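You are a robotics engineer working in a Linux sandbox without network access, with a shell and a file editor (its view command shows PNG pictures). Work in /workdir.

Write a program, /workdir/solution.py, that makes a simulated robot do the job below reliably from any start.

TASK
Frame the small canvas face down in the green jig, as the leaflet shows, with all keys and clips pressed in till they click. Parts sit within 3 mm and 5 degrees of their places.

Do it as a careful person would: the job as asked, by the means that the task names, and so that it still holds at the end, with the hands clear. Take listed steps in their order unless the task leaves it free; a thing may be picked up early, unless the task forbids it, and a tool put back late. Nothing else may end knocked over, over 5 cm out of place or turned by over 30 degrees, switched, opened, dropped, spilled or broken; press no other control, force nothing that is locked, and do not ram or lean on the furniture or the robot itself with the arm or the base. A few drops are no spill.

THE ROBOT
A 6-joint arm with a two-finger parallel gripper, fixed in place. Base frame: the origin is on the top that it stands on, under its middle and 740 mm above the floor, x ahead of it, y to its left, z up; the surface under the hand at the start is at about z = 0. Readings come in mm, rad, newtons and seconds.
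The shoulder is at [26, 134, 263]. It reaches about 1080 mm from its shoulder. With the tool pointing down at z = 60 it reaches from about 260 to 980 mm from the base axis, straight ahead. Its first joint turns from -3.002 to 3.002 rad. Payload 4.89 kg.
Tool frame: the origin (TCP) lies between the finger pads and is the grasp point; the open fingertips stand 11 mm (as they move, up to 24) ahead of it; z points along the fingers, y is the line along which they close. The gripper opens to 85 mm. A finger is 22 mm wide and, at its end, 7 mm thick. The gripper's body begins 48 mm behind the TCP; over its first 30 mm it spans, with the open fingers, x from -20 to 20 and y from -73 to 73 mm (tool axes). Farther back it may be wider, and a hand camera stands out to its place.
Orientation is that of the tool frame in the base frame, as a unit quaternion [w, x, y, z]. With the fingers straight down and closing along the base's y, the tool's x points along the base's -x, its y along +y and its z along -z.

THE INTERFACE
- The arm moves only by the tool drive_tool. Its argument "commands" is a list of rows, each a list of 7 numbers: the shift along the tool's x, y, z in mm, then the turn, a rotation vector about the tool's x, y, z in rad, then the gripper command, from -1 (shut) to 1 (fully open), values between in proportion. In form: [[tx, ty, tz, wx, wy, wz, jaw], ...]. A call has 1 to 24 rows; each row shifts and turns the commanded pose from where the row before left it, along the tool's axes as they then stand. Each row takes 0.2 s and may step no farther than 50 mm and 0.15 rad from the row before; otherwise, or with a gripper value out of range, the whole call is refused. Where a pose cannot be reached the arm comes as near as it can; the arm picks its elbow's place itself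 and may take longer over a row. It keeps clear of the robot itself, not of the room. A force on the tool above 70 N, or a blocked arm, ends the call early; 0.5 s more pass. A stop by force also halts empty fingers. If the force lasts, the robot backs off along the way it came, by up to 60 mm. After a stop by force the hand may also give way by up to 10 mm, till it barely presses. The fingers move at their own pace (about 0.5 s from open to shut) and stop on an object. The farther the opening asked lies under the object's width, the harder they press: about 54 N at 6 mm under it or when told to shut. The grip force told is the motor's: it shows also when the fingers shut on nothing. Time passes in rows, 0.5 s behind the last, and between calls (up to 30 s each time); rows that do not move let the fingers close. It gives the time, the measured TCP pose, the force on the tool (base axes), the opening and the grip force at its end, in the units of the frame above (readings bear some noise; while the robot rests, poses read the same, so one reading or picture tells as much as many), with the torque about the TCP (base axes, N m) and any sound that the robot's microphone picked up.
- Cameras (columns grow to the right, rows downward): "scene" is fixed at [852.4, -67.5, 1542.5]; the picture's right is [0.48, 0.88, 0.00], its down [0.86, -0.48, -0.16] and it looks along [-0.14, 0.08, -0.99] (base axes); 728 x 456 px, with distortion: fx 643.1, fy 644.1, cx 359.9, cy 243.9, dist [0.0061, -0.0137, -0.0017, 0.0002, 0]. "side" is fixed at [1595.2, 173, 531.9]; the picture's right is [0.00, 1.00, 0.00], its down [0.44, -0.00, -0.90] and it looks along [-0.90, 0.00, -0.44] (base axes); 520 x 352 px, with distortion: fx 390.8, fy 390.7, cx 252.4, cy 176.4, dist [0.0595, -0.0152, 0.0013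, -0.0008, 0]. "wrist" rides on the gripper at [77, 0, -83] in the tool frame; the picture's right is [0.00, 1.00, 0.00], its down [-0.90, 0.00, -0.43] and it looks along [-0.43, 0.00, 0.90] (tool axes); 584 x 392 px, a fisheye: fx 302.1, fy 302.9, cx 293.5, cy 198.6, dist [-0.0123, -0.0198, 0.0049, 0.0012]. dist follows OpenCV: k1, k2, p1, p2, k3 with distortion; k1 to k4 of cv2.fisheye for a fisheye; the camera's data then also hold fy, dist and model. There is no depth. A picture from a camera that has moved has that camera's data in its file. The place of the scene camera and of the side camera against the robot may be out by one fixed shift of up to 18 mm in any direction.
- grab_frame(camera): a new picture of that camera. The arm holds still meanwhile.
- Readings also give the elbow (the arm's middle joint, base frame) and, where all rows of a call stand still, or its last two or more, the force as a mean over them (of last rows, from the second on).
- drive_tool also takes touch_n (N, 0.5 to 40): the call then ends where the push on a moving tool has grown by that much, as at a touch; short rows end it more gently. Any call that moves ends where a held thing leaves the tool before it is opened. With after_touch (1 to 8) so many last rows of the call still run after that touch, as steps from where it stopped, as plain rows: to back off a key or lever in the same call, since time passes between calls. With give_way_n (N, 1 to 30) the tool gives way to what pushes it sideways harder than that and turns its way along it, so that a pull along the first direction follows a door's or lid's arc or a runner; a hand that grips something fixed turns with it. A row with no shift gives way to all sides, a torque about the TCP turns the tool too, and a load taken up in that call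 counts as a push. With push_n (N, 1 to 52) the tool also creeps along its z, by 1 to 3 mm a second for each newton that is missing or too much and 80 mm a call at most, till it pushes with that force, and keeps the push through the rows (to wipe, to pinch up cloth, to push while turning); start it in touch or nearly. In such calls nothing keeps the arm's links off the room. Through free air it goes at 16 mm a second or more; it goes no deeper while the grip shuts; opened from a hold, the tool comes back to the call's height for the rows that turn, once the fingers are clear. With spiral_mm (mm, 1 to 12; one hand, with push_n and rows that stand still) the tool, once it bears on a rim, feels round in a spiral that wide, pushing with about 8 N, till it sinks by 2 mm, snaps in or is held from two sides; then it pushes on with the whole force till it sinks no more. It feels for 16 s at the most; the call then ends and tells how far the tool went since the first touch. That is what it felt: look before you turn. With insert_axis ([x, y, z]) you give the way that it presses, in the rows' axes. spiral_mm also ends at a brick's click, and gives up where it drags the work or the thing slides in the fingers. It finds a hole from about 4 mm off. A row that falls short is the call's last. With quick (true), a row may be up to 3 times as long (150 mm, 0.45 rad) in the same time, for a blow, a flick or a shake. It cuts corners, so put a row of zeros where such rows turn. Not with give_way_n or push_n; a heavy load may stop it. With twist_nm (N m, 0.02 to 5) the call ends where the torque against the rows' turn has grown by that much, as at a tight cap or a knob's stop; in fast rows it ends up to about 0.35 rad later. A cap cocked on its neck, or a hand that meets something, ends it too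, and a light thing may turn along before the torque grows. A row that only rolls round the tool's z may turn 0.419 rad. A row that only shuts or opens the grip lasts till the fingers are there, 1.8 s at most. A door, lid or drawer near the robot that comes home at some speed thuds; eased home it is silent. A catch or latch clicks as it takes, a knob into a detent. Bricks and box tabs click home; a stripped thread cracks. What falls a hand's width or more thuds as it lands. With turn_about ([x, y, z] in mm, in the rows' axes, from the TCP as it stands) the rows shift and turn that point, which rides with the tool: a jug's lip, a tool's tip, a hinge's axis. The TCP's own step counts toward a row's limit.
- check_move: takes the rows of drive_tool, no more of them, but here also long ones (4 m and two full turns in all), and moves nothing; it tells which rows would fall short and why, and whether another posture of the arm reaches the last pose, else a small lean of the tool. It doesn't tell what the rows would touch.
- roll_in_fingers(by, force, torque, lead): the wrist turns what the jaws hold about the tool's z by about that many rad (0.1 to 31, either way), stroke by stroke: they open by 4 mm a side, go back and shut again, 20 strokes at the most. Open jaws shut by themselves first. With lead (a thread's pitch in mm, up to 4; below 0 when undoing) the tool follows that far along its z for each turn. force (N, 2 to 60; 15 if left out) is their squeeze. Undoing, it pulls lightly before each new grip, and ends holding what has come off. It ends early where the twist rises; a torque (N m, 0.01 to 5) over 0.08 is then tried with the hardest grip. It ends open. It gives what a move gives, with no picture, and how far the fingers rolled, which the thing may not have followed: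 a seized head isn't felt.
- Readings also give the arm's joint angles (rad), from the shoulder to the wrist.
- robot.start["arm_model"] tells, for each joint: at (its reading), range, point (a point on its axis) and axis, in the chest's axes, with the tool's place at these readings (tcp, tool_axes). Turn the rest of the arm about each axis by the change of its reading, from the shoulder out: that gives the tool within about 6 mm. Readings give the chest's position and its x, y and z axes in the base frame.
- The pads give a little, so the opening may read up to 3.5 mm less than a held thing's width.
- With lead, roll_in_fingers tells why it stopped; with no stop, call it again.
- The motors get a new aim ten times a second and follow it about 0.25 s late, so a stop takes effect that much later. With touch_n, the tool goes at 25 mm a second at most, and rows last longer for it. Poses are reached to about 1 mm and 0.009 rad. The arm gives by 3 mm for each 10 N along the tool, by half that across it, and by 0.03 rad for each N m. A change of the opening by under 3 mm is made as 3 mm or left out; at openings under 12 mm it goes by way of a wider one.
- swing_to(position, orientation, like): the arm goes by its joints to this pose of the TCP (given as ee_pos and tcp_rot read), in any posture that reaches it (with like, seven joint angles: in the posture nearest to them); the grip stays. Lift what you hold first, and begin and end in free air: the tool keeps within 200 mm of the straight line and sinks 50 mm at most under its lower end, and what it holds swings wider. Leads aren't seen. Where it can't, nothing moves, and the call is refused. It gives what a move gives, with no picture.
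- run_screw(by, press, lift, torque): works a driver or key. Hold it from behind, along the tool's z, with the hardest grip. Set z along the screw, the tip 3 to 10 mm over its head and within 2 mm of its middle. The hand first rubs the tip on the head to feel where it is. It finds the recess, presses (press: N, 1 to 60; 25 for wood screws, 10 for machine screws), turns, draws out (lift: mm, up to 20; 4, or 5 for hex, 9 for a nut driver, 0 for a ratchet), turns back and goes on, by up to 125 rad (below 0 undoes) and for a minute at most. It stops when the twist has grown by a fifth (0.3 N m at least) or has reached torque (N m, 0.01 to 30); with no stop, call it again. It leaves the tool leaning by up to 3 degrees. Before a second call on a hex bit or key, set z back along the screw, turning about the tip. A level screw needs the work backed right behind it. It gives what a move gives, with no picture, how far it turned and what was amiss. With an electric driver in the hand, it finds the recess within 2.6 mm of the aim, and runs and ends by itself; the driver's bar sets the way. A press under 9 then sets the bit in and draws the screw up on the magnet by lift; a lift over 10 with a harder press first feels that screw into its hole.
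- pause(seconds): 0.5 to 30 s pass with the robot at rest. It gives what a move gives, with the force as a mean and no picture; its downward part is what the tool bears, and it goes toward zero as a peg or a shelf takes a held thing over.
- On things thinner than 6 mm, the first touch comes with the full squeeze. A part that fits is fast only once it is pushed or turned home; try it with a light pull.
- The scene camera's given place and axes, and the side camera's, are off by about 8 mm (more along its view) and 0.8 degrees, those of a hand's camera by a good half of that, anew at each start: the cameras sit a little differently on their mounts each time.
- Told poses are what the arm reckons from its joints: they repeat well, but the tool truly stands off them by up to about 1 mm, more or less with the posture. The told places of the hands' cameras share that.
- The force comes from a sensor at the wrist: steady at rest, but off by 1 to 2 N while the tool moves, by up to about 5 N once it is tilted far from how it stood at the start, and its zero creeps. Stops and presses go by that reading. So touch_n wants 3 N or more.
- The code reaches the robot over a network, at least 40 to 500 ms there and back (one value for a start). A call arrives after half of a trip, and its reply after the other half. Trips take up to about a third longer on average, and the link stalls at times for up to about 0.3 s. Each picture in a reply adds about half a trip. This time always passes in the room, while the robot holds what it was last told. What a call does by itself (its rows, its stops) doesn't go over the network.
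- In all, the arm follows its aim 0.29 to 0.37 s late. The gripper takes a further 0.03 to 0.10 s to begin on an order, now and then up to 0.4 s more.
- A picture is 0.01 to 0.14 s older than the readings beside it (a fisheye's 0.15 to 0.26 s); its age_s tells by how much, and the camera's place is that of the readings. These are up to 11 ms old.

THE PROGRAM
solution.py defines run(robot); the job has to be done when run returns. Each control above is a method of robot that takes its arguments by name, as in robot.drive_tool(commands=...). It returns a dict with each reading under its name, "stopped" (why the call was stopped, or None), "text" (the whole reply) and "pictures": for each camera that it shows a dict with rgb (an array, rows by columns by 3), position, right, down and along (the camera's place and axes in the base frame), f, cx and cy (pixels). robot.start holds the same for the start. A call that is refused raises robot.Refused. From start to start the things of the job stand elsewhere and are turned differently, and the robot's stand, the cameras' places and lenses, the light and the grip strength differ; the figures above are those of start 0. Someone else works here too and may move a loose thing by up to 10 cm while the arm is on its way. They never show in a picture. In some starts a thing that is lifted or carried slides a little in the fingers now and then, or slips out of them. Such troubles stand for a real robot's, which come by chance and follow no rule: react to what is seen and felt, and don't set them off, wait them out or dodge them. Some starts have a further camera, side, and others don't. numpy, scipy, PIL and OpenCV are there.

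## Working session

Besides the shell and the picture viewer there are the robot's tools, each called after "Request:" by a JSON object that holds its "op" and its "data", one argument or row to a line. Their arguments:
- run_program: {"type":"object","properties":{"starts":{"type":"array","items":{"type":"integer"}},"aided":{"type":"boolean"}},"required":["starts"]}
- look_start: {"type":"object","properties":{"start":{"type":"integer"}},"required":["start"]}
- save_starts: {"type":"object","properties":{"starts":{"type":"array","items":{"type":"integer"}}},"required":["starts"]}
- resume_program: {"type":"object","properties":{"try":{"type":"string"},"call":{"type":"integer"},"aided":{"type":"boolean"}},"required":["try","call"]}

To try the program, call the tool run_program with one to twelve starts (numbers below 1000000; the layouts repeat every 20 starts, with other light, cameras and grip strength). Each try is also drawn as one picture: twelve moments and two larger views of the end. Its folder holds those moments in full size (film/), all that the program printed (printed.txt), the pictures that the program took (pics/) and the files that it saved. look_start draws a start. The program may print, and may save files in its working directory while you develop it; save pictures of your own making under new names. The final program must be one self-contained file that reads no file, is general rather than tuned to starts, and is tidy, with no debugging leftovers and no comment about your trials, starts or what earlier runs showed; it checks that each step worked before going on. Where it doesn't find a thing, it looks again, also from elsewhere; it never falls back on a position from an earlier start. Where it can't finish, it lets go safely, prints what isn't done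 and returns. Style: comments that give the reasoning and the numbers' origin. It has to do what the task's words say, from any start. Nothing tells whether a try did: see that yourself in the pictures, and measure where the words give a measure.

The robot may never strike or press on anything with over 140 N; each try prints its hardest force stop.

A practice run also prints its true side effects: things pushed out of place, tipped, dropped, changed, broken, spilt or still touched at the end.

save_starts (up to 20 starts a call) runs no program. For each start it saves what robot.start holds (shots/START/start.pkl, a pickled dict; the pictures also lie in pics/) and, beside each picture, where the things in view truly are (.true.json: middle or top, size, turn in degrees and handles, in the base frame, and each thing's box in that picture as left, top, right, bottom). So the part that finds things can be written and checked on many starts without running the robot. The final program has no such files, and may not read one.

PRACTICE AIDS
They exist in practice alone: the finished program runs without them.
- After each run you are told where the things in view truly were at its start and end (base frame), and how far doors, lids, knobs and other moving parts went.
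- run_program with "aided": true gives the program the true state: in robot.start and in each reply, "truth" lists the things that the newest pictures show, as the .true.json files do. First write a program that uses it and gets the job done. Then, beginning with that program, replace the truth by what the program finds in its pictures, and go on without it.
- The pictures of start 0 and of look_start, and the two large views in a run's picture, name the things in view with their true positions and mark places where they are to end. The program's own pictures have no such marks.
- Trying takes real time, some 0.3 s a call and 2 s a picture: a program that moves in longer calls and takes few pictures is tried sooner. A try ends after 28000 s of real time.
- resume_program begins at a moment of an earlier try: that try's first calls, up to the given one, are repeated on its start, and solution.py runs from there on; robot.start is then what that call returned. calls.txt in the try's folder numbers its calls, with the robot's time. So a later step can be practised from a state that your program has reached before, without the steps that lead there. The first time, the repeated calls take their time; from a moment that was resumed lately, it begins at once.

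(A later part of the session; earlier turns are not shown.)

```bash
cd /workdir; for f in dev/lib.py dev/logs.py dev/sim.py dev/det.py dev/devlog.py dev/ex11.py; do echo "#### $f"; cat $f; done; ls runs; ls shots; cat shots/0/pics/*scene*.true.json | head -80
```

```text
#### dev/lib.py
import glob,sys,pickle,time
for f in sorted(glob.glob('/workdir/src/p*.py')): exec(compile(open(f).read(),f,'exec'))
np.set_printoptions(precision=2, suppress=True, linewidth=170)
#### dev/logs.py
exec(open('/workdir/dev/lib.py').read())
import os
def load(run):
    L=[]
    with open(f'/workdir/runs/{run}/log.pkl','rb') as f:
        while True:
            try: L.append(pickle.load(f))
            except EOFError: return L
def mkview(e,last=None):
    last=last or e
    v=View(e['pic'],last['mount'],np.ravel(last['balance'])[-2:][0]); v.hide_hand(e['tool'],e['width']); v.truth=e['truth']; v.e=e; return v
def bgr(v): return v.rgb.clip(0,255).astype(np.uint8)[...,::-1].copy()
def dots(im,v,P,c):
    for p in v.project(np.asarray(P)): cv2.circle(im,tuple(int(x) for x in p.round()),0,c,1)
def sheet(ims,cols,name='a',scale=1):
    ims=list(ims)
    while len(ims)%cols: ims.append(np.zeros_like(ims[0]))
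    m=np.vstack([np.hstack(ims[k:k+cols]) for k in range(0,len(ims),cols)])
    cv2.imwrite(f'/workdir/view/{name}.jpg',cv2.resize(m,None,fx=scale,fy=scale,interpolation=cv2.INTER_AREA if scale<1 else cv2.INTER_CUBIC),[1,90])
def label(im,t): cv2.putText(im,str(t),(5,20),0,0.6,(0,255,255),2); return im
if __name__=='__main__' and len(sys.argv)>1 and sys.argv[0].endswith('logs.py'):
    L=load(sys.argv[1]); idx=eval(sys.argv[2]) if len(sys.argv)>2 else range(len(L))
    sheet([label(bgr(mkview(L[i])),f"{i} {L[i]['by'][:40]}") for i in idx],int(sys.argv[3]) if len(sys.argv)>3 else 4,scale=float(sys.argv[4]) if len(sys.argv)>4 else .7)
#### dev/sim.py
# kinematic stand-in for planning tests
exec(open('/workdir/dev/logs.py').read().split("if __name__")[0])
class FakeRobot:
    class Refused(Exception): pass
    def __init__(s,T): s.T=T.copy(); s.w=85.; s.t=0; s.start=s.reply()
    def reply(s):
        x,y,z,w=Rotation.from_matrix(s.T[:3,:3]).as_quat()
        return dict(tcp_rot=[w,x,y,z],ee_pos=s.T[:3,3].tolist(),wrist_force=[0,0,0],moment=[0,0,0],gripper_width=s.w,stopped=None,text='')
    def drive_tool(s,commands,**k):
        for r in commands: s.T=s.T@shift(*r[:3])@turn(*r[3:6]); s.w=(r[6]+1)*42.5; s.t+=.2
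        s.t+=.9; return s.reply()
    def check_move(s,commands): return dict(text='')
def place(run,i=-1):
    e=load(run)[i]; w=Workplace(FakeRobot(e['tool'])); w.jig=e['jig']; w.leaflet=e['leaflet']; w.doubt=4; w.snap=lambda:None; return w
#### dev/det.py
exec(open('dev/sim.py').read())
from multiprocessing import Pool
RUN={s:f'01{5+(s>7)}_start{s}' for s in range(20) if s!=11}
NAME={'long frame moulding':LONG,'short frame moulding':SHORT,'small canvas':PICTURE,'dovetail key':KEYS,'canvas clip':CLIPS,'clip holder':RACK}
def one(s):
    L=load(RUN[s]); w=place(RUN[s]); last=L[-1]; out=[]; ims=[]; t0=time.time()
    T={}
    for e in L:
        for t in e['truth']:
            if t['name'] in NAME and not any(norm(np.subtract(t['centre'],k))<15 for k in T): T[tuple(t['centre'])]=t
    for e in L:
        if not e['by'].startswith('look<run'): continue
        v=mkview(e,last); w.update(v,[LONG,SHORT,RACK,PICTURE,KEYS,CLIPS]); im=bgr(v)
        for th in w.things:
            if th.view is v: dots(im,v,apply(th.pose,th.kind.look.corners if th.kind.small else th.kind.look.points),(255,0,255))
        ims.append(label(im,s))
    sheet(ims,2,f'det{s}')
    used=set(); errs=[]
    for th in w.things:
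        c=[k for k,t in T.items() if NAME[t['name']] is th.kind and norm(np.subtract(k[:2],th.point[:2]))<14]
        if c: used.add(c[0]); (th.match<.9) and errs.append(f"{th.kind.name[0]}{th.match:.2f}/{norm(np.subtract(c[0][:2],th.point[:2])):.0f}"+('' if th.kind is not KEYS or th.pose[2,2]>.9 else '!')+('' if th.kind is not CLIPS or abs(th.pose[2,1])>.95 else '!'))
        else: th.kind.small or out.append(f"FALSE {th.kind.name} {th.match:.2f} {apply(inv(w.jig),th.point).round()}")
        if hasattr(th,'colour'): open('/tmp/col.txt','a').write(f"{th.kind.name} {bool(c)} {th.match:.2f} {th.colour[0]} {th.colour[1]} {th.colour[2]}\n")
    out+=[f"MISS {t['name']} {apply(inv(w.jig),k).round()}" for k,t in T.items() if k not in used]
    return f"{s} ({time.time()-t0:.0f}s) "+' '.join(errs)+' | '+'; '.join(out)
if __name__=='__main__':
    cv2.setNumThreads(1)
    with Pool(2) as p: print('\n'.join(p.map(one,eval(sys.argv[1]) if len(sys.argv)>1 else list(RUN))))
#### dev/devlog.py
import pickle, time
np.set_printoptions(precision=2, suppress=True, linewidth=170)
LOG = []
_snap = Workplace.snap
def snap(self):
    self.arm.rest(1)
    o = self.robot.grab_frame(camera="wrist"); pic = o["pictures"]["wrist"]
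    view = View(pic, self.mount, self.gain); view.hide_hand(self.arm.pose, self.arm.width)
    import inspect
    view.truth = o.get('truth'); view.index = len(LOG); LOG.append(1)
    with open('log.pkl', 'ab') as f:
        pickle.dump(dict(pic=pic, tool=self.arm.pose, width=self.arm.width, mount=self.mount, balance=self.gain, truth=view.truth, jig=self.jig, leaflet=self.leaflet,
            by='<'.join(s.function for s in inspect.stack(0)[1:4]), held=self.held and (self.held.kind.name, self.grasp),
            things=[(t.kind.name, t.pose, t.placed) for t in self.things]), f)
    return view
Workplace.snap = snap
#### dev/ex11.py
def run(robot):
    w=Workplace(robot); t=time.time()
    V=w.get_bearings()
    V2=w.calibrate(V); print('jig',w.jig[:2,3],math.degrees(yaw_of(w.jig)),len(V2),w.mount[:3,3],1e3*turn_between(np.eye(4),w.mount),w.balance)
    print('leaf',apply(w.leaflet,(0,96.5,0)),math.degrees(yaw_of(w.leaflet)))
    for x,y in ((120,160),(380,300),(400,0),(-300,0)):
        try: w.look(apply(w.jig,(x,y,0)),340)
        except Failed as e: print(x,y,e)
002_start1
003_start0
004_start0
005_start0
006_start0
007_start1
008_start5
009_start5
010_start5
011_start2
012_start1
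012_start2
013_start2
014_start5
015_start0
015_start1
015_start2
015_start3
015_start4
015_start5
015_start6
015_start7
016_start10
016_start12
016_start13
016_start14
016_start15
016_start16
016_start17
016_start18
016_start19
016_start8
016_start9
0
1
10
12
13
14
15
16
17
18
19
2
3
4
5
6
7
8
9
{"time_s": 0.0, "things": [{"name": "long frame moulding", "centre": [391.0, -26.0, 12.0], "size": [310.0, 41.0, 24.0], "yaw": 136.0, "tilt": 0, "foot_top_z": [0.0, 24.0], "box": [259, 109, 304, 229]}, {"name": "short frame moulding", "centre": [298.0, -134.0, 12.0], "size": [250.0, 41.0, 24.0], "yaw": 134.0, "tilt": 0, "foot_top_z": [0.0, 24.0], "box": [205, 110, 247, 206]}, {"name": "long frame moulding", "centre": [387.0, -135.0, 12.0], "size": [310.0, 41.0, 24.0], "yaw": -46.0, "tilt": 0, "foot_top_z": [0.0, 24.0], "box": [211, 124, 262, 245]}, {"name": "short frame moulding", "centre": [267.0, -258.0, 12.0], "size": [250.0, 41.0, 24.0], "yaw": -25.0, "tilt": 0, "foot_top_z": [0.0, 24.0], "box": [160, 119, 183, 220]}, {"name": "small canvas", "centre": [940.0, 392.0, 9.0], "size": [240.0, 180.0, 18.0], "yaw": -121.0, "tilt": 0, "foot_top_z": [0.0, 18.0], "box": [491, 237, 594, 314]}, {"name": "dovetail key", "centre": [782.0, 244.0, 8.0], "size": [24.0, 24.0, 16.0], "yaw": -44.0, "tilt": 0, "foot_top_z": [0.0, 16.0], "box": [450, 244, 460, 255]}, {"name": "canvas clip", "centre": [482.0, 278.0, 7.0], "size": [14.0, 34.0, 22.0], "yaw": -42.0, "tilt": 90, "foot_top_z": [0.0, 14.0], "box": [399, 135, 411, 146]}, {"name": "dovetail key", "centre": [807.0, 645.0, 8.0], "size": [24.0, 24.0, 16.0], "yaw": 75.0, "tilt": 0, "foot_top_z": [0.0, 16.0], "box": [594, 172, 605, 184]}, {"name": "canvas clip", "centre": [686.0, 357.0, 7.0], "size": [14.0, 34.0, 22.0], "yaw": -128.0, "tilt":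 90, "foot_top_z": [0.0, 14.0], "box": [468, 186, 477, 200]}, {"name": "dovetail key", "centre": [816.0, 212.0, 8.0], "size": [24.0, 24.0, 16.0], "yaw": 86.0, "tilt": 0, "foot_top_z": [0.0, 16.0], "box": [447, 263, 456, 273]}, {"name": "canvas clip", "centre": [594.0, 388.0, 7.0], "size": [14.0, 34.0, 22.0], "yaw": 110.0, "tilt": 90, "foot_top_z": [0.0, 14.0], "box": [459, 148, 471, 161]}, {"name": "dovetail key", "centre": [610.0, 496.0, 8.0], "size": [24.0, 24.0, 16.0], "yaw": 46.0, "tilt": 0, "foot_top_z": [0.0, 16.0], "box": [501, 135, 512, 145]}, {"name": "canvas clip", "centre": [561.0, 464.0, 7.0], "size": [14.0, 34.0, 22.0], "yaw": -150.0, "tilt": 90, "foot_top_z": [0.0, 14.0], "box": [479, 124, 490, 136]}, {"name": "leaflet", "centre": [310.0, 310.0, 133.0], "size": [420.0, 193.0, 265.0], "yaw": 48.0, "tilt": 0, "foot_top_z": [0.0, 265.0], "box": [291, -1, 488, 124]}, {"name": "clip holder", "centre": [728.0, 488.0, 8.0], "size": [210.0, 50.0, 16.0], "yaw": 45.0, "tilt": 0, "foot_top_z": [0.0, 16.0], "box": [484, 160, 574, 203]}]}
```

View /workdir/start0/pics/000_scene.png

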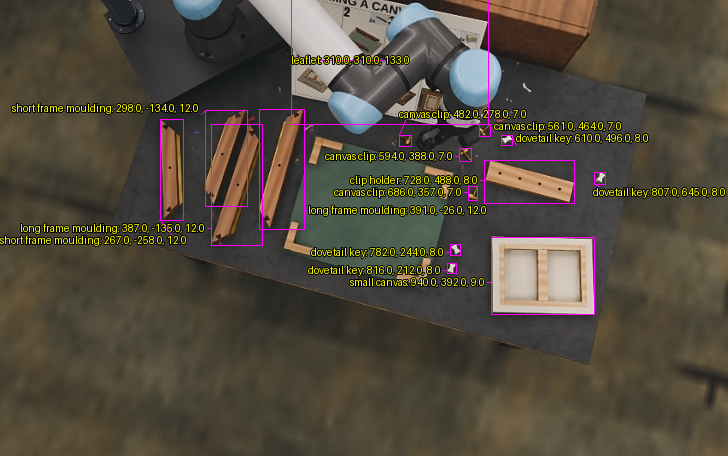

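```bash
cd /workdir; wc -l dev/ex*.py; cat dev/exlib.py; for f in 7 8 9 10; do echo "#### ex$f"; cat dev/ex$f.py; done
```

```text
   36 dev/ex1.py
   40 dev/ex10.py
    8 dev/ex11.py
   39 dev/ex2.py
   27 dev/ex3.py
   19 dev/ex4.py
   44 dev/ex5.py
   23 dev/ex6.py
   20 dev/ex7.py
   15 dev/ex8.py
   16 dev/ex9.py
   30 dev/exlib.py
  317 total
import pickle
np.set_printoptions(precision=2, suppress=True, linewidth=170)
LOG=[]
def say(a,n): print(n,'p',a.pose[:3,3],'err',a.pose[:3,3]-a.aim[:3,3],turn_between(a.aim,a.pose)*1000,'F',a.force,a.moment,'w',a.width,a.heard,a.stopped[:90])
def shot(a,name,cam='wrist'):
    a.rest(); o=a.robot.grab_frame(camera=cam); LOG.append((name,a.pose[:3,3],a.pose[:3,:3],o['pictures'][cam],o.get('truth'),a.width)); pickle.dump(LOG,open('log.pkl','wb')); return o
def cam_at(target,yaw,lean,dist):
    T=hand_pose([0,0,0],yaw,lean); R=T[:3,:3]
    return moved(T,np.array(target,float)-R@np.array([-.43,0,.903])*dist-R@HAND_CAMERA)
def fly(a,T,z):
    a.rezero(); A=moved(a.aim,np.r_[a.aim[:2,3],max(z,a.aim[2,3])]); B=moved(T,np.r_[T[:2,3],max(z,T[2,3])])
    for lw in (False,True):
        P=line(A,B,long_way=lw); q=posture(np.concatenate([A[None],P]))[0]
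        if np.abs(np.diff(q,axis=0)).max()<1 and np.abs(q[:,5]).max()<2.95: break
    else: print('no way',q[[0,-1]])
    a.follow(np.concatenate([line(a.aim,A),P,line(B,T,20)]))
def truth(a,name,cam='scene'): return [(t['name'],t['centre'],t['yaw'],t['tilt']) for t in a.robot.grab_frame(camera=cam)['truth'] if name in t['name']]
MOUNT=np.eye(4)
def look(a,name):
    o=shot(a,name); v=View(o['pictures']['wrist'],MOUNT); v.hide_hand(a.pose,a.width); v.truth=o.get('truth'); return v
def tr(v,name,near): 
    T=[t for t in v.truth if name in t['name']]
    if not T: return None
    t=min(T,key=lambda t:norm(np.subtract(t['centre'][:2],near[:2]))); return (t['centre'],t['yaw'],t['tilt'],t['foot_top_z'])
def desc(T): return (T[:3,3],round(math.degrees(yaw_of(T)),1),T[2,:3])
def best(Ts,key=None):
    Ts=np.array(Ts); q,c,r=posture(Ts); ok=np.all((q>JOINT_LOW)&(q<JOINT_HIGH),1)&((c[...,2]-r).min(1)>20)
    cost=np.where(ok,abs(q[:,5]) if key is None else key(q),99); print('best',ok.sum(),q[cost.argmin()]); return Ts[cost.argmin()]
def push(a,f,**kw):
    o=a.robot.drive_tool(commands=a.rows(np.array([a.aim]*3)),push_n=f,**kw); a.read(o); a.aim=a.pose; say(a,'push %d'%f); return o
#### ex7
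def run(robot):
    a = Arm(robot); a.jaw = 46 / 42.5 - 1
    S = [([770.8, 131.3], 90, 0.0), ([618.4, 284.8], 180, 1.2), ([575.4, -64.0], 180, 0.0)]
    for near, (s, sa, off) in zip(([715, 293], [694, 334], [494, 330]), S):
        t = truth(a, 'key', near); c = np.array(t['centre'], float); ya = rad(t['yaw'] + 135); ta = rad(sa + 90)
        s = np.array([*s, 36.]) + off * U(ta + .6)
        k = best_k(ya, c, ta, s)
        a.grip(32); fly(a, c, ya + k, z=70); still(a); a.shot('key')
        exact(a, [*c[:2], 9 + 24], a.cR); a.grip(0); a.say('gripped')
        a.go([*c[:2], 85]); fly(a, s, ta + k, z=85)
        exact(a, [*s[:2], 36 + 33 + 4], a.cR); still(a); o = a.shot('held'); print([brief(x) for x in o['truth'] if 'key' in x['name'] and x['centre'][2] > 20])
        a.go([*a.cp[:2], 36 + 24 + 1], touch_n=4, step=1.5); a.say('in')
        if a.p[2] > 66:
            still(a, push_n=10, spiral_mm=2.5); a.say('spiral')
        a.grip(30); a.go([*a.cp[:2], 80]); o = a.shot('loose'); print([brief(x) for x in o['truth'] if 'key' in x['name'] and x['centre'][2] > 20])
        a.grip(0)
        a.go([*s[:2], 50], touch_n=4, step=2); a.say('touch')
        for f in (10, 20, 35, 50):
            still(a, 3, push_n=f)
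        a.go([*a.cp[:2], 85]); a.grip(32); o = a.shot('done'); print([brief(x) for x in o['truth'] if 'key' in x['name'] and x['centre'][2] > 20])
#### ex8
def run(robot):
    a=Arm(robot)
    L=level([279,229,0],rad(54))@shift(0,-96.5,0)
    a.move(moved(a.aim,np.r_[a.aim[:2,3],400]))
    board=L@turn(x=math.atan2(265,137))   # y up the board, z out of its face
    G=min((board@shift(100,298-25+24,-2)@turn(x=math.pi/2)@turn(z=k) for k in (0,math.pi)),key=lambda G:abs(posture(G[None])[0][0,5])); print(posture(G[None])[0])
    fly(a,G@shift(z=-100),380); a.grip(40); shot(a,'hover'); a.move(G@shift(z=-45)); shot(a,'hover')
    print(a.move(G,4,touch_n=4)); say(a,'on'); shot(a,'on')
    a.grip(0); say(a,'grip'); shot(a,'gripped'); print(truth(a,'leaf'))
    L1=level([337,370,0],rad(45))@shift(0,-96.5,0); D=L1@inv(L); G0=a.aim
    P=line(G0,D@G0,10,.02)
    for c in np.array_split(P,4): a.follow(c); say(a,'slide')
    a.grip(40); say(a,'open'); shot(a,'open'); print(truth(a,'leaf'))
    a.grip(0); a.move(G0,10,.02); say(a,'back'); a.grip(40); a.move(a.aim@shift(z=-60),10); shot(a,'off'); print(truth(a,'leaf'))
    fly(a,hand_pose([600,300,380],0),380)
#### ex9
import re
def run(robot):
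    a=Arm(robot); out=[]
    f0=math.atan2(a.aim[1,3],a.aim[0,3]-60)
    P=lambda f,r,z:[60+r*math.cos(f),r*math.sin(f),z]
    for f in np.radians([-75,-60,-45,-30,-15,0,20,45,70,100]):
        s=''
        for z,dy in ((35,0),(35,90),(35,-90),(35,140),(80,0),(200,0),(300,0),(400,0)):
            W=[hand_pose(P(f0,550,380),f0)]+[hand_pose(P(g,550,380),g) for g in np.linspace(f0,f,4)[1:]]+[hand_pose(P(f,550,z),f+rad(dy)-.3),hand_pose(P(f,180,z),f+rad(dy)-.3)]
            t=robot.check_move(commands=a.rows(np.array(W)))['text']
            m=re.search(r'row (\d+): ([^;]*); short by ([\d.]+)',t)
            s+=' | %d %d: '%(z,dy)+('ok' if not m else '%s %s %d'%(m[1],m[2][-8:],180+float(m[3])))
            if m: out.append((f,z,dy,m[1],m[2],180+float(m[3])))
        print(round(math.degrees(f)),s)
    print({o[4] for o in out})
    pickle.dump(out,open('keep.pkl','wb'))
#### ex10
def run(robot):
    global MOUNT
    MOUNT=wiggle([3.1,-4.5,3.0,-.005,-.003,-.010])
    a=Arm(robot); J=level([597.1,110.2,0],rad(45.05)); a.grip(42)
    C=level([917,346,0],rad(39))
    fly(a,cam_at(C[:3,3]-[60,30,0],rad(39),0,300),120); v=look(a,'canvas'); C,s,_=fit_outline(CANVAS,C,[v],(3,3,0,0,0,.03)); print(desc(C),s)
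    G=hand_pose([-106,0,5+finger_reach(28)],math.pi/2)
    fly(a,shift(z=25)@C@G,90); a.move(C@G,3,touch_n=4); a.grip(0); say(a,'bar')
    a.nudge([0,0,48],15); say(a,'lifted'); v=look(a,'held'); print(tr(v,'canvas',C[:3,3]))
    D=J@level([0,0,36.5],math.pi/2); fly(a,shift(z=10)@D@G,60); a.move(D@G,2,touch_n=5); say(a,'set'); a.grip(42); a.nudge([0,0,60],20)
    fly(a,cam_at(D[:3,3],rad(45),rad(-20),280),120); v=look(a,'canvas'); print(tr(v,'small',D[:3,3]))
    C,s,_=fit_outline(CANVAS,J@level([0,0,36],math.pi/2),[v],(3,3,0,0,0,.03)); print(desc(C),s)
    G=hand_pose([0,0,6+finger_reach(22)],-math.pi/2)
    fly(a,shift(z=25)@C@G,110); a.move(C@G,3,touch_n=4); a.grip(0); say(a,'cross'); a.nudge([0,0,8],10)
    D=J@shift(z=18); fly(a,shift(z=23)@D@G,60); a.settle(shift(z=21)@D@G); v=look(a,'held'); print(tr(v,'small',D[:3,3]))
    a.move(shift(z=-3)@D@G,2,touch_n=5); say(a,'in'); a.grip(36); a.nudge([0,0,60],20)
    v=look(a,'canvas in'); print(tr(v,'small',D[:3,3]))
    for P,hole in (([762,434,0.],[522.1,186,36]),([597,450,0.],[671.9,34.6,36])):
        hole=np.array(hole,float); P=np.array(P); inward=math.atan2(*(J[:2,3]-hole[:2])[::-1])
        fly(a,cam_at(hole,rad(20),rad(-20),140),110); v=look(a,'hole'); H,s,_=fit_outline(HOLE,shift(*hole),[v],(2,2,0,0,0,0),(3,2,1.5)); print('hole',H[:3,3],s); hole=H[:3,3]
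        a.grip(26); fly(a,cam_at(P,rad(30),rad(-15),170),110); v=look(a,'clip'); m,T=search_solid(CLIP,P,v,CLIP.attitudes)[0]; print(m,desc(T))
        al=rad(15); up=np.array([0,np.sign(T[2,1]),0]); G=np.eye(4); G[:3,2]=-math.cos(al)*up-math.sin(al)*UP; G[:3,0]=math.cos(al)*UP-math.sin(al)*up; G[:3,1]=np.cross(G[:3,2],G[:3,0])
        G[:3,3]=up*(-6.2+11*math.sin(al))+UP*(2.8+11*math.cos(al))-24*G[:3,2]
        print(posture((T@G)[None])[0]); fly(a,shift(z=35)@T@G,90); v2=look(a,'clip'); T,m=fit_solid(CLIP,T,[v,v2],(2,2,0,0,0,.1)); print(m,desc(T))
        a.move(shift(z=16)@T@G,10); a.settle(shift(z=16)@T@G); a.move(shift(z=3)@T@G,2,touch_n=4); a.settle(T@G,step=2); say(a,'around'); look(a,'around'); a.grip(0); say(a,'knob')
        a.nudge([0,0,50],15); v=look(a,'held'); print(tr(v,'clip',P))
        A=best([level(hole,y)@G for y in np.radians(np.arange(0,360,10))],key=lambda q:abs(q[:,4]-1.57)*.3+abs(q[:,5])*.2-q[:,2]*.2)
        a.nudge([0,0,40]); fly(a,hand_pose([640,80,130],yaw_of(A@inv(FINGERS_DOWN))),130); fly(a,shift(z=40)@A,110); say(a,'over'); look(a,'over'); a.settle(shift(z=14)@A); v=look(a,'over'); print(tr(v,'clip',hole))
        print(a.move(shift(z=2)@A,1.5,touch_n=4)); say(a,'pin')
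        if a.pose[2,3]-A[2,3]>6:
            o=push(a,6,spiral_mm=3,insert_axis=list(map(float,-a.aim[2,:3]))); print(o['text'][:300])
        v=look(a,'pinned'); print(tr(v,'clip',hole)); a.grip(26); a.move(a.aim@shift(z=-25),8); a.nudge([0,0,60])
        y=yaw_of(A@inv(G)); Gk=hand_pose([0,0,3.5+24],math.pi); fly(a,shift(z=35)@level(hole,y)@Gk,120); v=look(a,'standing'); print(tr(v,'clip',hole))
        T,m=fit_solid(CLIP,level(hole+UP,y),[v],(0,0,0,0,0,.2)); print(m,desc(T),math.degrees(y))
        Gk=min((hand_pose([0,0,4+24],k) for k in (math.pi,0)),key=lambda G:max(abs(posture(np.array([T@G,level(hole,inward)@G]))[0][:,5])))
        fly(a,shift(z=20)@T@Gk,95); a.move(T@Gk,2,touch_n=4); a.grip(0); say(a,'top grip')
        fly(a,level(hole+UP,inward)@Gk,0); say(a,'turned'); v=look(a,'turned'); print(tr(v,'clip',hole))
        for f in (6,12,20,30,40,50):
            if push(a,f).get('heard'): break
        a.nudge([0,0,.3*norm(a.force)]); a.grip(26); a.nudge([0,0,40],15); v=look(a,'done'); print(tr(v,'clip',hole))
```

```bash
cd /workdir; for f in 4 5 6; do echo "#### ex$f"; cat dev/ex$f.py; done; ls runs/014_start5 runs/013_start2 runs/010_start5 runs/009_start5
```

```text
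#### ex4
def run(robot):
    a = Arm(robot)
    T = [t for t in robot.start['truth'] if 'moulding' in t['name']]
    a.go([575, 150, 330])
    for t, ta, off in ((T[0], JA + math.pi, 125), (T[2], JA, 125), (T[1], JA + math.pi / 2, 155), (T[3], JA - math.pi / 2, 155)):
        ya = rad(t['yaw']); c = np.array(t['centre'], float) - 3.5 * U(ya + math.pi / 2)
        g = JC - (off - 17) * U(ta + math.pi / 2)
        k = min((0, math.pi), key=lambda k: max(abs(near_yaw(ya + k, c)[0] - near_yaw(0, c)[1]), abs(near_yaw(ta + k, g)[0] - near_yaw(0, g)[1])))
        a.grip(48); fly(a, c, ya + k)
        a.go([*c[:2], 60]); a.go([*c[:2], 9 + 23], touch_n=5, step=3); a.say('down')
        a.grip(25); a.say('gripped')
        a.go([*c[:2], 130]); a.say('lifted'); a.shot('held')
        fly(a, g, ta + k); exact(a, [*g[:2], 32 + 12 + 27], down(ta + k)); a.shot('over')
        a.go([*a.cp[:2], 32 + 12 - 2], touch_n=5, step=2); a.say('set')
        if a.p[2] > 46:
            a.take(robot.drive_tool(commands=[[0, 0, 0, 0, 0, 0, a.jaw]], push_n=10, spiral_mm=3)); print(a.o['text']); a.cp = a.p.copy()
        a.grip(48); a.say('open'); a.go([*a.cp[:2], 130]); o = a.shot('after')
        print([x for x in o['truth'] if 'moulding' in x['name']], g - 3.5 * U(ta - math.pi / 2))
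    R = down(JA, rad(-20)); a.go(cam_at(JC, R, 300), R); a.shot('frame')
#### ex5
def run(robot):
    a = Arm(robot)
    a.go([*a.cp[:2], 380]); a.go([575, 150, 380]); a.go([575, 150, 330])
    T = truth(a, 'moulding')
    T = sorted(T, key=lambda t: (t['name'], -t['centre'][1]))
    for t, ta, off in ((T[0], JA + math.pi, 125), (T[1], JA, 125), (T[2], JA + math.pi / 2, 155), (T[3], JA - math.pi / 2, 155)):
        inw = U(ta + math.pi / 2); al = U(ta)
        g = JC - (off - 17) * inw
        for attempt in range(3):
            ya = rad(t['yaw']); c = np.array(t['centre'], float) - 3.5 * U(ya + math.pi / 2)
            sh = 0 if off == 125 else 30 * np.sign(U(ya) @ (c - [60, 0, 0]))
            c = c + sh * U(ya)
            k = best_k(ya, c, ta, g)
            a.grip(48); fly(a, c, ya + k, z=90)
            t2 = truth(a, t['name'], t['centre'], 'wrist')
            if t2['centre'] == t['centre']: break
            t = t2; print('moved')
        print(robot.check_move(commands=[[0, 0, 58, 0, 0, 0, 1]])['text'])
        a.go([*c[:2], 55]); a.go([*c[:2], 10 + 23], touch_n=5, step=3); a.say('down')
        a.grip(0); a.say('gripped')
        a.go([*c[:2], 90]); a.say('lifted')
        g = g + sh * al; g[2] = 45
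        fly(a, g, ta + k, z=90); R = down(ta + k)
        if off == 125:
            tilt = Rot.from_rotvec(inw * rad(3.5)).as_matrix()
            a.go(g + 2 * inw - 3 * al + [0, 0, 35], tilt @ R)
            a.go(g + 2 * inw - 3 * al + [0, 0, 13], tilt @ R, touch_n=4, step=3); a.say('tilted')
            a.go(g + 2 * inw + 2.5 * al + [0, 0, 13], tilt @ R, step=1); a.say('preload')
            a.go(g + 2 * inw + 1.4 * al + [0, 0, 1], R, step=2); a.say('level')
            a.go(g - 1.2 * inw + [0, 0, 0.5], R, step=1); a.say('out')
            a.go(g - 0.5 * inw + [0, 0, 0], R, step=1); a.say('out')
        else:
            a.go(g - 3 * inw + [0, 0, 28], R)
            a.go(g - 3 * inw + [0, 0, 13], R, touch_n=4, step=3); a.say('between')
            a.go(g + 0.8 * inw + [0, 0, 13], R, step=1); a.say('preload')
            a.go(g + 0.8 * inw + [0, 0, 0], R, step=2, touch_n=12); a.say('down')
            a.go(g, R, step=2); a.say('relax')
        a.grip(46); a.say('open'); a.go([*a.cp[:2], 90])
    R = down(JA, rad(-20)); a.go(cam_at(JC, R, 300), R); o = a.shot('frame')
    print([brief(t) for t in o['truth'] if 'mould' in t['name']])
    for su, sv in ((1, 1), (1, -1), (-1, -1), (-1, 1)):
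        c = JC + U(JA) * su * 138 + U(JA + math.pi / 2) * sv * 108 + [0, 0, 36]
        R = down(0, rad(-15)); a.go(cam_at(c, R, 150), R); a.shot('corner')
    a.go([600, 110, 120], down(0))
#### ex6
def run(robot):
    a = Arm(robot); a.jaw = 46 / 42.5 - 1
    t = truth(a, 'long', [473, -95]); ta, off = JA, 125
    inw = U(ta + math.pi / 2); al = U(ta); g = JC - (off - 17) * inw; g[2] = 45
    ya = rad(t['yaw']); c = np.array(t['centre'], float) - 3.5 * U(ya + math.pi / 2)
    k = best_k(ya, c, ta, g)
    a.grip(48); fly(a, c, ya + k, z=90)
    a.go([*c[:2], 55]); a.go([*c[:2], 10 + 23], touch_n=5, step=3); a.say('down')
    a.grip(0); a.go([*c[:2], 90]); fly(a, g, ta + k, z=90); R = down(ta + k); a.shot('held')
    a.go(g - 3 * inw + [0, 0, 28], R)
    a.go(g - 3 * inw + [0, 0, 13], R, touch_n=4, step=3); a.say('between')
    a.go(g + 0.8 * inw + [0, 0, 13], R, step=1); a.say('preload')
    a.go(g + 0.8 * inw + [0, 0, 0], R, step=2, touch_n=12); a.say('down')
    a.go(g, R, step=2); a.say('relax')
    a.grip(46); a.say('open'); a.go([*a.cp[:2], 90])
    for y in (-90, 0, 90, 160):
        R = down(rad(y), rad(-20)); a.go(cam_at(JC, R, 290), R); still(a); o = a.shot('frame')
    print([brief(t) for t in o['truth'] if 'mould' in t['name']])
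    a.go([600, 110, 120], down(0))
    for su, sv in ((1, 1), (1, -1), (-1, -1), (-1, 1)):
        c = JC + U(JA) * su * 138 + U(JA + math.pi / 2) * sv * 108 + [0, 0, 36]
        R = down(0, rad(-15)); a.go(cam_at(c, R, 150), R); still(a); a.shot('corner')
    a.go([600, 110, 120], down(0))
runs/009_start5:
calls.txt
film
film.png
log.pkl
pics
printed.txt
solution.py

runs/010_start5:
calls.txt
film
film.png
log.pkl
pics
printed.txt
solution.py

runs/013_start2:
calls.txt
film
film.png
log.pkl
pics
printed.txt
solution.py

runs/014_start5:
calls.txt
film
film.png
log.pkl
pics
printed.txt
solution.py
```

```bash
cd /workdir; cat runs/014_start5/printed.txt | cut -c1-260; echo; cat runs/010_start5/printed.txt | cut -c1-260 | head -50; tail -5 runs/014_start5/calls.txt; cat dev/base.py | head -70
```

```text
(array([916.81, 346.55,   0.  ]), 39.3, array([0., 0., 1.])) 1.0
bar p [834.4 278.4  29.3] err [-0.33 -1.08  0.86] [-2.76  3.52  1.3 ] F [-0.67  0.01  0.85] [ 0.05 -0.22 -0.11] w 28.0  
lifted p [834.  278.8  76.9] err [-0.73 -0.68  0.46] [-5.42  2.57 -1.37] F [ 0.1  0.2 -1.8] [-0.17  0.17 -0.03] w 28.0  
([917.0, 345.0, 56.0], 39.0, 0, [47.0, 65.0])
set p [672.   35.2  66.7] err [-0.12 -0.11  1.76] [ 0.   -0.   -4.84] F [-0.8  0.  -1. ] [-0.17 -0.24  0.  ] w 28.0  
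([598.0, 110.0, 45.0], 135.0, 0, [36.0, 54.0])
(array([597.01, 110.51,  36.  ]), 134.9, array([0., 0., 1.])) 0.9879518072289156
cross p [596.8 109.4  66.6] err [-0.21 -1.11  0.74] [-4.46  0.32 -1.71] F [-0.12 -0.42  0.82] [ 0.09 -0.11 -0.05] w 22.0  
([599.0, 109.0, 47.0], 45.0, 0, [38.0, 57.0])
in p [598.  109.6  66.6] err [0. 0. 0.] [-3.01  2.78 -4.76] F [-0.1 -0.2 -0.8] [ 0.    0.   -0.01] w 22.0  stopped in row 4: the force on the tool changed by as much as was asked; the commanded pos
([598.0, 109.0, 27.0], 45.0, 0, [18.0, 36.0])
hole [522.95 184.2   36.  ] 1.0
0.8894636192597941 (array([771.11, 431.72,   7.  ]), 158.1, array([ 0., -1.,  0.]))
[[ 0.31  0.99  1.27  2.43  1.37 -0.86]]
0.8954178320952662 (array([771.07, 431.45,   7.  ]), 157.6, array([ 0., -1.,  0.]))
around p [763.3 413.   26.7] err [-0.1  -0.73 -0.17] [-1.92 -3.25 -8.04] F [-0.7  0.3 -0.4] [-0.06 -0.13 -0.05] w 26.0  
knob p [763.4 413.1  26.9] err [-0.   -0.63  0.03] [-0.84 -3.18  0.98] F [-0.31  0.47 -0.06] [-0.08 -0.09 -0.03] w 14.0  
([762.0, 434.0, 57.0], -16.0, 90, [49.0, 64.0])
best 26 [0.07 1.13 1.07 0.89 1.5  0.02]
over p [542.3 185.1  95.6] err [-0.48  0.9  -0.04] [-4.02  3.61 -1.96] F [ 5.4 -0.2  1.1] [-0.07 -0.11  0.14] w 14.0  
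([523.0, 195.0, 51.0], 4.0, 0, [40.0, 62.0])
True
pin p [542.8 184.7  65.4] err [0. 0. 0.] [-5.31  0.11 -1.6 ] F [ 5.1 -1.3  1.7] [-0.07 -0.16  0.06] w 14.0  stopped in row 6: the force on the tool changed by as much as was asked; the commanded pos
push 6 p [541.7 183.7  58.8] err [0. 0. 0.] [0. 0. 0.] F [ 3.61 -1.83  6.59] [-0.01 -0.07 -0.03] w 14.0  stopped in row 3: it sank and bears again, or is held from two sides; the commanded pose i
time_s: 420.0
ee_pos: [541.7, 183.7, 58.8]
tcp_rot: [-0.577, -0.004, 0.816, 0.005]
wrist_force: [4.7, -1.3, 4.9]
mean force: [3.61, -1.83, 6.59]
moment: [-0.01, -0.07, -0.03]
gripper_width: 14.0
gripper_force: 55.4
joint angles: [0.068, 1.068, 0.0, 1.141, 0.981, 1.503, 0.009]
elbow: [431.0, 31.9, 46
([523.0, 194.0, 38.0], 5.0, 2, [27.0, 50.0])
([522.0, 194.0, 38.0], 6.0, 0, [28.0, 49.0])
0.45951487512754374 (array([523.84, 184.24,  37.  ]), 95.1, array([0., 0., 1.])) 90.0
top grip p [522.9 184.7  65.4] err [-0.94  0.46  0.4 ] [ 2.95 -2.7  -0.2 ] F [-0.43 -0.12  0.67] [ 0.   -0.07  0.01] w 14.0  
turned p [523.1 184.3  65.3] err [0.15 0.1  0.3 ] [ 2.15 -5.23 -1.49] F [ 0.8 -0.2  0.3] [-0.02  0.11 -0.01] w 14.0  
([530.0, 178.0, 38.0], -134.0, 1, [27.0, 49.0])
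push 6 p [523.5 184.2  65.1] err [0. 0. 0.] [0. 0. 0.] F [-0.46 -0.36  5.85] [-0.01  0.12 -0.01] w 14.0  
push 12 p [523.5 184.2  65.1] err [0. 0. 0.] [0. 0. 0.] F [-0.41 -1.01 11.23] [-0.02  0.12 -0.02] w 14.0  
push 20 p [523.5 184.2  64.9] err [0. 0. 0.] [0. 0. 0.] F [-1.97 -1.5  18.54] [-0.07  0.15  0.  ] w 14.0  
push 30 p [523.6 184.   63.9] err [0. 0. 0.] [0. 0. 0.] F [-5.71 -1.59 26.55] [-0.11  0.27 -0.04] w 14.0 snap 
Traceback (most recent call last):
  File "solution.py", line 673, in run
    a.nudge([0,0,.3*norm(a.force)]); a.grip(26); a.nudge([0,0,40],15); v=look(a,'done'); print(tr(v,'clip',hole))
                                                 ~~~~~~~^^^^^^^^^^^^^
  File "solution.py", line 224, in nudge
    return self.move(shift(*offset) @ self.aim, step, **guard)
           ~~~~~~~~~^^^^^^^^^^^^^^^^^^^^^^^^^^^^^^^^^^^^^^^^^^
  File "solution.py", line 221, in move
    return self.follow(line(self.aim, pose, step, angle), **guard)
           ~~~~~~~~~~~^^^^^^^^^^^^^^^^^^^^^^^^^^^^^^^^^^^^^^^^^^^^
  File "solution.py", line 217, in follow
    raise Failed(self.stopped.split(".")[0] or "the arm fell short")
<run_path>.Failed: the arm fell short

gripped p [714.8 293.1  33.3] err [-0.44  0.18  0.7 ] [-1.04 -7.93 -1.19] F [0.5, 0.3, 1.0] [-0.03, 0.1, 0.0] w 20.0 56.1 []
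[('doveta', [771.0, 131.0, 48.0], 45.0, 0, [40.0, 56.0])]
in p [770.8 131.3  61.8] err [0.  0.  0.8] [ 2. -6.  4.] F [0.2, 0.2, 0.8] [-0.03, 0.05, 0.01] w 20.0 55.7 []
[('doveta', [771.0, 130.0, 29.0], 45.0, 0, [21.0, 37.0])]
STOP stopped in row 12: the force on the tool changed by as much as was ask
touch p [770.4 131.4  60.9] err [-0.4  0.1  0. ] [ 2. -6.  4.] F [-0.3, 0.5, 1.6] [-0.09, -0.05, -0.01] w 0.0 45.2 []
{'stopped': None, 'ee_pos': [770.5, 131.4, 60.6], 'wrist_force': [-3.2, 0.2, 9.6], 'mean force': [-2.84, 0.24, 8.31], 'gripper_width': 0.0}
{'stopped': None, 'ee_pos': [770.6, 131.4, 59.9], 'wrist_force': [-7.1, -0.2, 19.7], 'mean force': [-6.47, -0.22, 17.33], 'gripper_width': 0.0, 'heard': 'snap'}
{'stopped': None, 'ee_pos': [770.6, 131.4, 59.9], 'wrist_force': [-13.5, -0.8, 35.6], 'mean force': [-11.98, -0.67, 31.62], 'gripper_width': 0.0}
{'stopped': None, 'ee_pos': [770.6, 131.4, 59.9], 'wrist_force': [-18.6, -0.9, 50.7], 'mean force': [-17.7, -1.01, 47.01], 'gripper_width': 0.0}
[('doveta', [771.0, 130.0, 28.0], 45.0, 0, [20.0, 36.0])]
STOP stopped in row 1: the force on the tool passed its limit at 70 N (the 
gripped p [693.7 334.5  33.3] err [ 0.14  0.3  -0.34] [-1.42  1.41 -0.  ] F [-0.4, -0.6, -0.4] [0.04, -0.04, -0.01] w 20.0 56.1 []
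[('doveta', [771.0, 131.0, 28.0], 45.0, 0, [20.0, 36.0]), ('doveta', [620.0, 284.0, 47.0], 135.0, 0, [39.0, 55.0])]
in p [618.5 283.7  60.3] err [ 0.13  0.26 -0.7 ] [-0.    2.83 -2.83] F [0.1, 0.0, 0.4] [-0.02, 0.02, -0.01] w 20.0 55.8 []
[('doveta', [771.0, 131.0, 28.0], 45.0, 0, [20.0, 36.0]), ('doveta', [619.0, 284.0, 29.0], 135.0, 0, [21.0, 37.0])]
STOP stopped in row 12: the force on the tool changed by as much as was ask
touch p [618.6 284.1  61. ] err [-0.22  0.43  0.  ] [-0.    2.83 -2.83] F [-0.2, -0.4, 1.8] [0.06, -0.06, -0.02] w 0.0 45.8 []
{'stopped': None, 'ee_pos': [618.9, 284.2, 60.6], 'wrist_force': [-2.6, -1.4, 10.1], 'mean force': [-1.86, -0.99, 8.14], 'gripper_width': 0.0, 'stops so far': '1, the hardest at 70 N'}
{'stopped': None, 'ee_pos': [618.9, 284.1, 60.0], 'wrist_force': [-4.9, 0.7, 18.0], 'mean force': [-4.57, -0.1, 16.31], 'gripper_width': 0.0, 'heard': 'snap', 'stops so far': '1, the hardest at 70 N'}
{'stopped': None, 'ee_pos': [618.9, 284.1, 60.0], 'wrist_force': [-10.4, -1.2, 36.2], 'mean force': [-9.37, -0.81, 31.65], 'gripper_width': 0.0, 'stops so far': '1, the hardest at 70 N'}
{'stopped': None, 'ee_pos': [618.9, 284.1, 59.9], 'wrist_force': [-15.1, -2.7, 50.4], 'mean force': [-14.15, -2.39, 47.02], 'gripper_width': 0.0, 'stops so far': '1, the hardest at 70 N'}
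[('doveta', [771.0, 131.0, 28.0], 45.0, 0, [20.0, 36.0]), ('doveta', [619.0, 284.0, 28.0], 135.0, 0, [20.0, 36.0])]
gripped p [494.2 329.7  32.9] err [ -0.28  -0.94 -20.5 ] [-1.69  1.07  1.6 ] F [0.2, 0.1, 1.0] [-0.06, 0.02, -0.01] w 20.0 55.2 []
STOP stopped in row 12: the force on the tool passed its limit at 86 N (the
[('doveta', [772.0, 131.0, 28.0], 45.0, 0, [20.0, 36.0])]
in p [575.9 -63.6  60.5] err [ 1.14  1.6  -0.5 ] [-1.41  1.41 -5.66] F [-0.6, 0.3, 1.1] [-0.06, -0.1, 0.01] w 0.0 41.8 []
[('doveta', [772.0, 131.0, 28.0], 45.0, 0, [20.0, 36.0])]
STOP stopped in row 13: the force on the tool changed by as much as was ask
touch p [575.8 -62.9  60. ] err [0.61 1.5  0.07] [-1.41  1.41 -5.66] F [-0.8, -0.1, 1.5] [0.0, -0.06, 0.01] w 0.0 44.5 []
{'stopped': None, 'ee_pos': [575.8, -62.8, 59.9], 'wrist_force': [-2.7, 0.9, 9.4], 'mean force': [-2.42, 0.71, 8.47], 'gripper_width': 0.0, 'stops so far': '2, the hardest at 86 N'}
{'stopped': None, 'ee_pos': [575.8, -62.8, 59.9], 'wrist_force': [-5.7, 1.7, 19.9], 'mean force': [-5.04, 1.62, 17.83], 'gripper_width': 0.0, 'stops so far': '2, the hardest at 86 N'}
{'stopped': None, 'ee_pos': [575.8, -62.8, 59.8], 'wrist_force': [-10.1, 3.3, 35.8], 'mean force': [-9.11, 3.04, 32.43], 'gripper_width': 0.0, 'stops so far': '2, the hardest at 86 N'}
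{'stopped': None, 'ee_pos': [575.8, -62.8, 59.8], 'wrist_force': [-13.3, 4.6, 49.1], 'mean force': [-12.8, 4.32, 46.38], 'gripper_width': 0.0, 'stops so far': '2, the hardest at 86 N'}
[('doveta', [772.0, 131.0, 28.0], 45.0, 0, [20.0, 36.0])]
328 452.1 s drive_tool
329 453.4 s drive_tool
330 454.4 s drive_tool
331 455.9 s drive_tool
332 457.3 s drive_tool
import math, pickle
import numpy as np, cv2
from scipy.spatial.transform import Rotation as Rot
np.set_printoptions(precision=2, suppress=True)
rad = math.radians
def quat_to_R(q):
    return Rot.from_quat([q[1], q[2], q[3], q[0]]).as_matrix()
def Rz(a):
    c, s = math.cos(a), math.sin(a)
    return np.array([[c, -s, 0], [s, c, 0], [0, 0, 1.0]])
def down(yaw, lean=0.0):
    """yaw: direction in which the camera looks (tool -x); lean tips the fingers that way"""
    R = Rz(yaw) @ np.diag([-1.0, 1, -1])
    return R @ Rot.from_rotvec([0, -lean, 0]).as_matrix()

class Arm:
    def __init__(s, robot):
        s.r = robot; s.take(robot.start); s.jaw = 1.0; s.cp, s.cR = s.p.copy(), s.R.copy(); s.log = []
    def take(s, o):
        s.o = o; s.p = np.array(o['ee_pos'], float); s.R = quat_to_R(o['tcp_rot']); return o
    def rows(s, p, R, step=45.0, turn=0.14):
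        p0, R0 = s.cp, s.cR
        w = Rot.from_matrix(R0.T @ R).as_rotvec()
        n = max(1, math.ceil(np.linalg.norm(p - p0) / step), math.ceil(np.linalg.norm(w) / turn))
        out = []; Rc = R0
        for i in range(n):
            out.append([*map(float, Rc.T @ (p - p0) / n), *map(float, w / n), float(s.jaw)])
            Rc = Rc @ Rot.from_rotvec(w / n).as_matrix()
        return out
    def go(s, p, R=None, **kw):
        p = np.array(p, float); R = s.cR if R is None else R
        k = {a: kw.pop(a) for a in ('step', 'turn') if a in kw}
        rows = s.rows(p, R, **k)
        for i in range(0, len(rows), 24):
            o = s.take(s.r.drive_tool(commands=rows[i:i + 24], **kw))
            if o['stopped']:
                print('STOP', o['stopped'][:70])
                if 'line' in o['stopped']:
                    d = p - s.cp; t = np.clip((s.p - s.cp) @ d / max(d @ d, 1e-9), 0, 1)
                    s.cp = s.cp + t * d; s.cR = s.cR @ Rot.from_rotvec(t * Rot.from_matrix(s.cR.T @ R).as_rotvec()).as_matrix()
                else: s.cp, s.cR = s.p.copy(), s.R.copy()
                return o
            if 'short' in o['text']: print(o['text'])
        s.cp, s.cR = p, R
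        return o
    def grip(s, w):
        s.jaw = float(np.clip(w / 42.5 - 1, -1, 1))
        return s.take(s.r.drive_tool(commands=[[0, 0, 0, 0, 0, 0, s.jaw]]))
    def shot(s, name, cam='wrist'):
        o = s.r.grab_frame(camera=cam)
        s.log.append((name, s.p, s.R, o['pictures'][cam], o.get('truth'), {k: v for k, v in s.o.items() if k not in ('pictures', 'truth')}))
        pickle.dump(s.log, open('log.pkl', 'wb'))
        return o
    def say(s, n):
        print(n, 'p', s.p, 'err', s.p - s.cp, Rot.from_matrix(s.cR.T @ s.R).as_rotvec() * 1000, 'F', s.o['wrist_force'], s.o['moment'], 'w', s.o['gripper_width'], s.o['gripper_force'], [l for l in s.o['text'].split('\n') if 'sound' in l or 'hear' in l or 'click' in l])
def cam_at(target, R, dist):
    along = R @ np.array([-0.43, 0, 0.90]); along /= np.linalg.norm(along)
    return np.array(target) - along * dist - R @ np.array([77, 0, -83.0])
def U(a): return np.array([math.cos(a), math.sin(a), 0.0])
def wrap(a): return (a + math.pi) % (2 * math.pi) - math.pi
def tip(w): return float(np.interp(w, [0, 20, 30, 40, 55, 70, 85], [24, 24, 23.3, 22.4, 20.1, 16.3, 11]))
def exact(a, p, R, tol=0.3, n=4):
    p = np.array(p, float)
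    a.go(p, R)
    for i in range(n):
        e = p - a.p
        if np.linalg.norm(e[:2]) < tol: break
        a.go(a.cp + e * 0.8)
def near_yaw(y, p):
    """tool yaw within the roll range"""
```

```bash
cd /workdir; ls view | head -50; ls pics | head; grep -l "left" runs/*/printed.txt; grep -h "left the\|slid" runs/*/printed.txt runs/*/calls.txt | cut -c1-300 | head
```

```text
a.jpg
a.png
b.jpg
b.png
det0.jpg
det1.jpg
det10.jpg
det12.jpg
det13.jpg
det14.jpg
det15.jpg
det16.jpg
det17.jpg
det18.jpg
det19.jpg
det2.jpg
det3.jpg
det4.jpg
det5.jpg
det6.jpg
det7.jpg
det8.jpg
det9.jpg
leaf0.png
leaf1.png
leaf2.png
scenes0.jpg
scenes1.jpg
scenes2.jpg
scenes3.jpg
runs/007_start1/printed.txt
runs/008_start5/printed.txt
STOP stopped in row 11: the held thing left the tool; the commanded pose is now the measured one
STOP stopped in row 7: the held thing left the tool; the commanded pose is 
slide p [322.1 368.3 263.4] err [-0.51 -0.04  0.49] [ 0.97 -7.33 -5.02] F [-1.2  0.1  0.4] [-0.17 -0.31 -0.16] w 3.1  
slide p [340.3 402.3 263.2] err [-0.86  0.01  0.29] [-0.74 -9.98 -1.57] F [-1.5 -0.7  0.3] [ 0.1  -0.47 -0.13] w 3.1  
slide p [359.7 436.3 263. ] err [-0.    0.07  0.09] [ -2.33 -11.89  -4.67] F [-1.  -0.5 -0.2] [ 0.07 -0.48 -0.13] w 3.1  
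slide p [378.2 470.3 263.3] err [-0.04  0.12  0.39] [ -0.95 -10.94  -2.01] F [-1.  -0.3 -0.6] [ 0.08 -0.43 -0.12] w 3.1  
```

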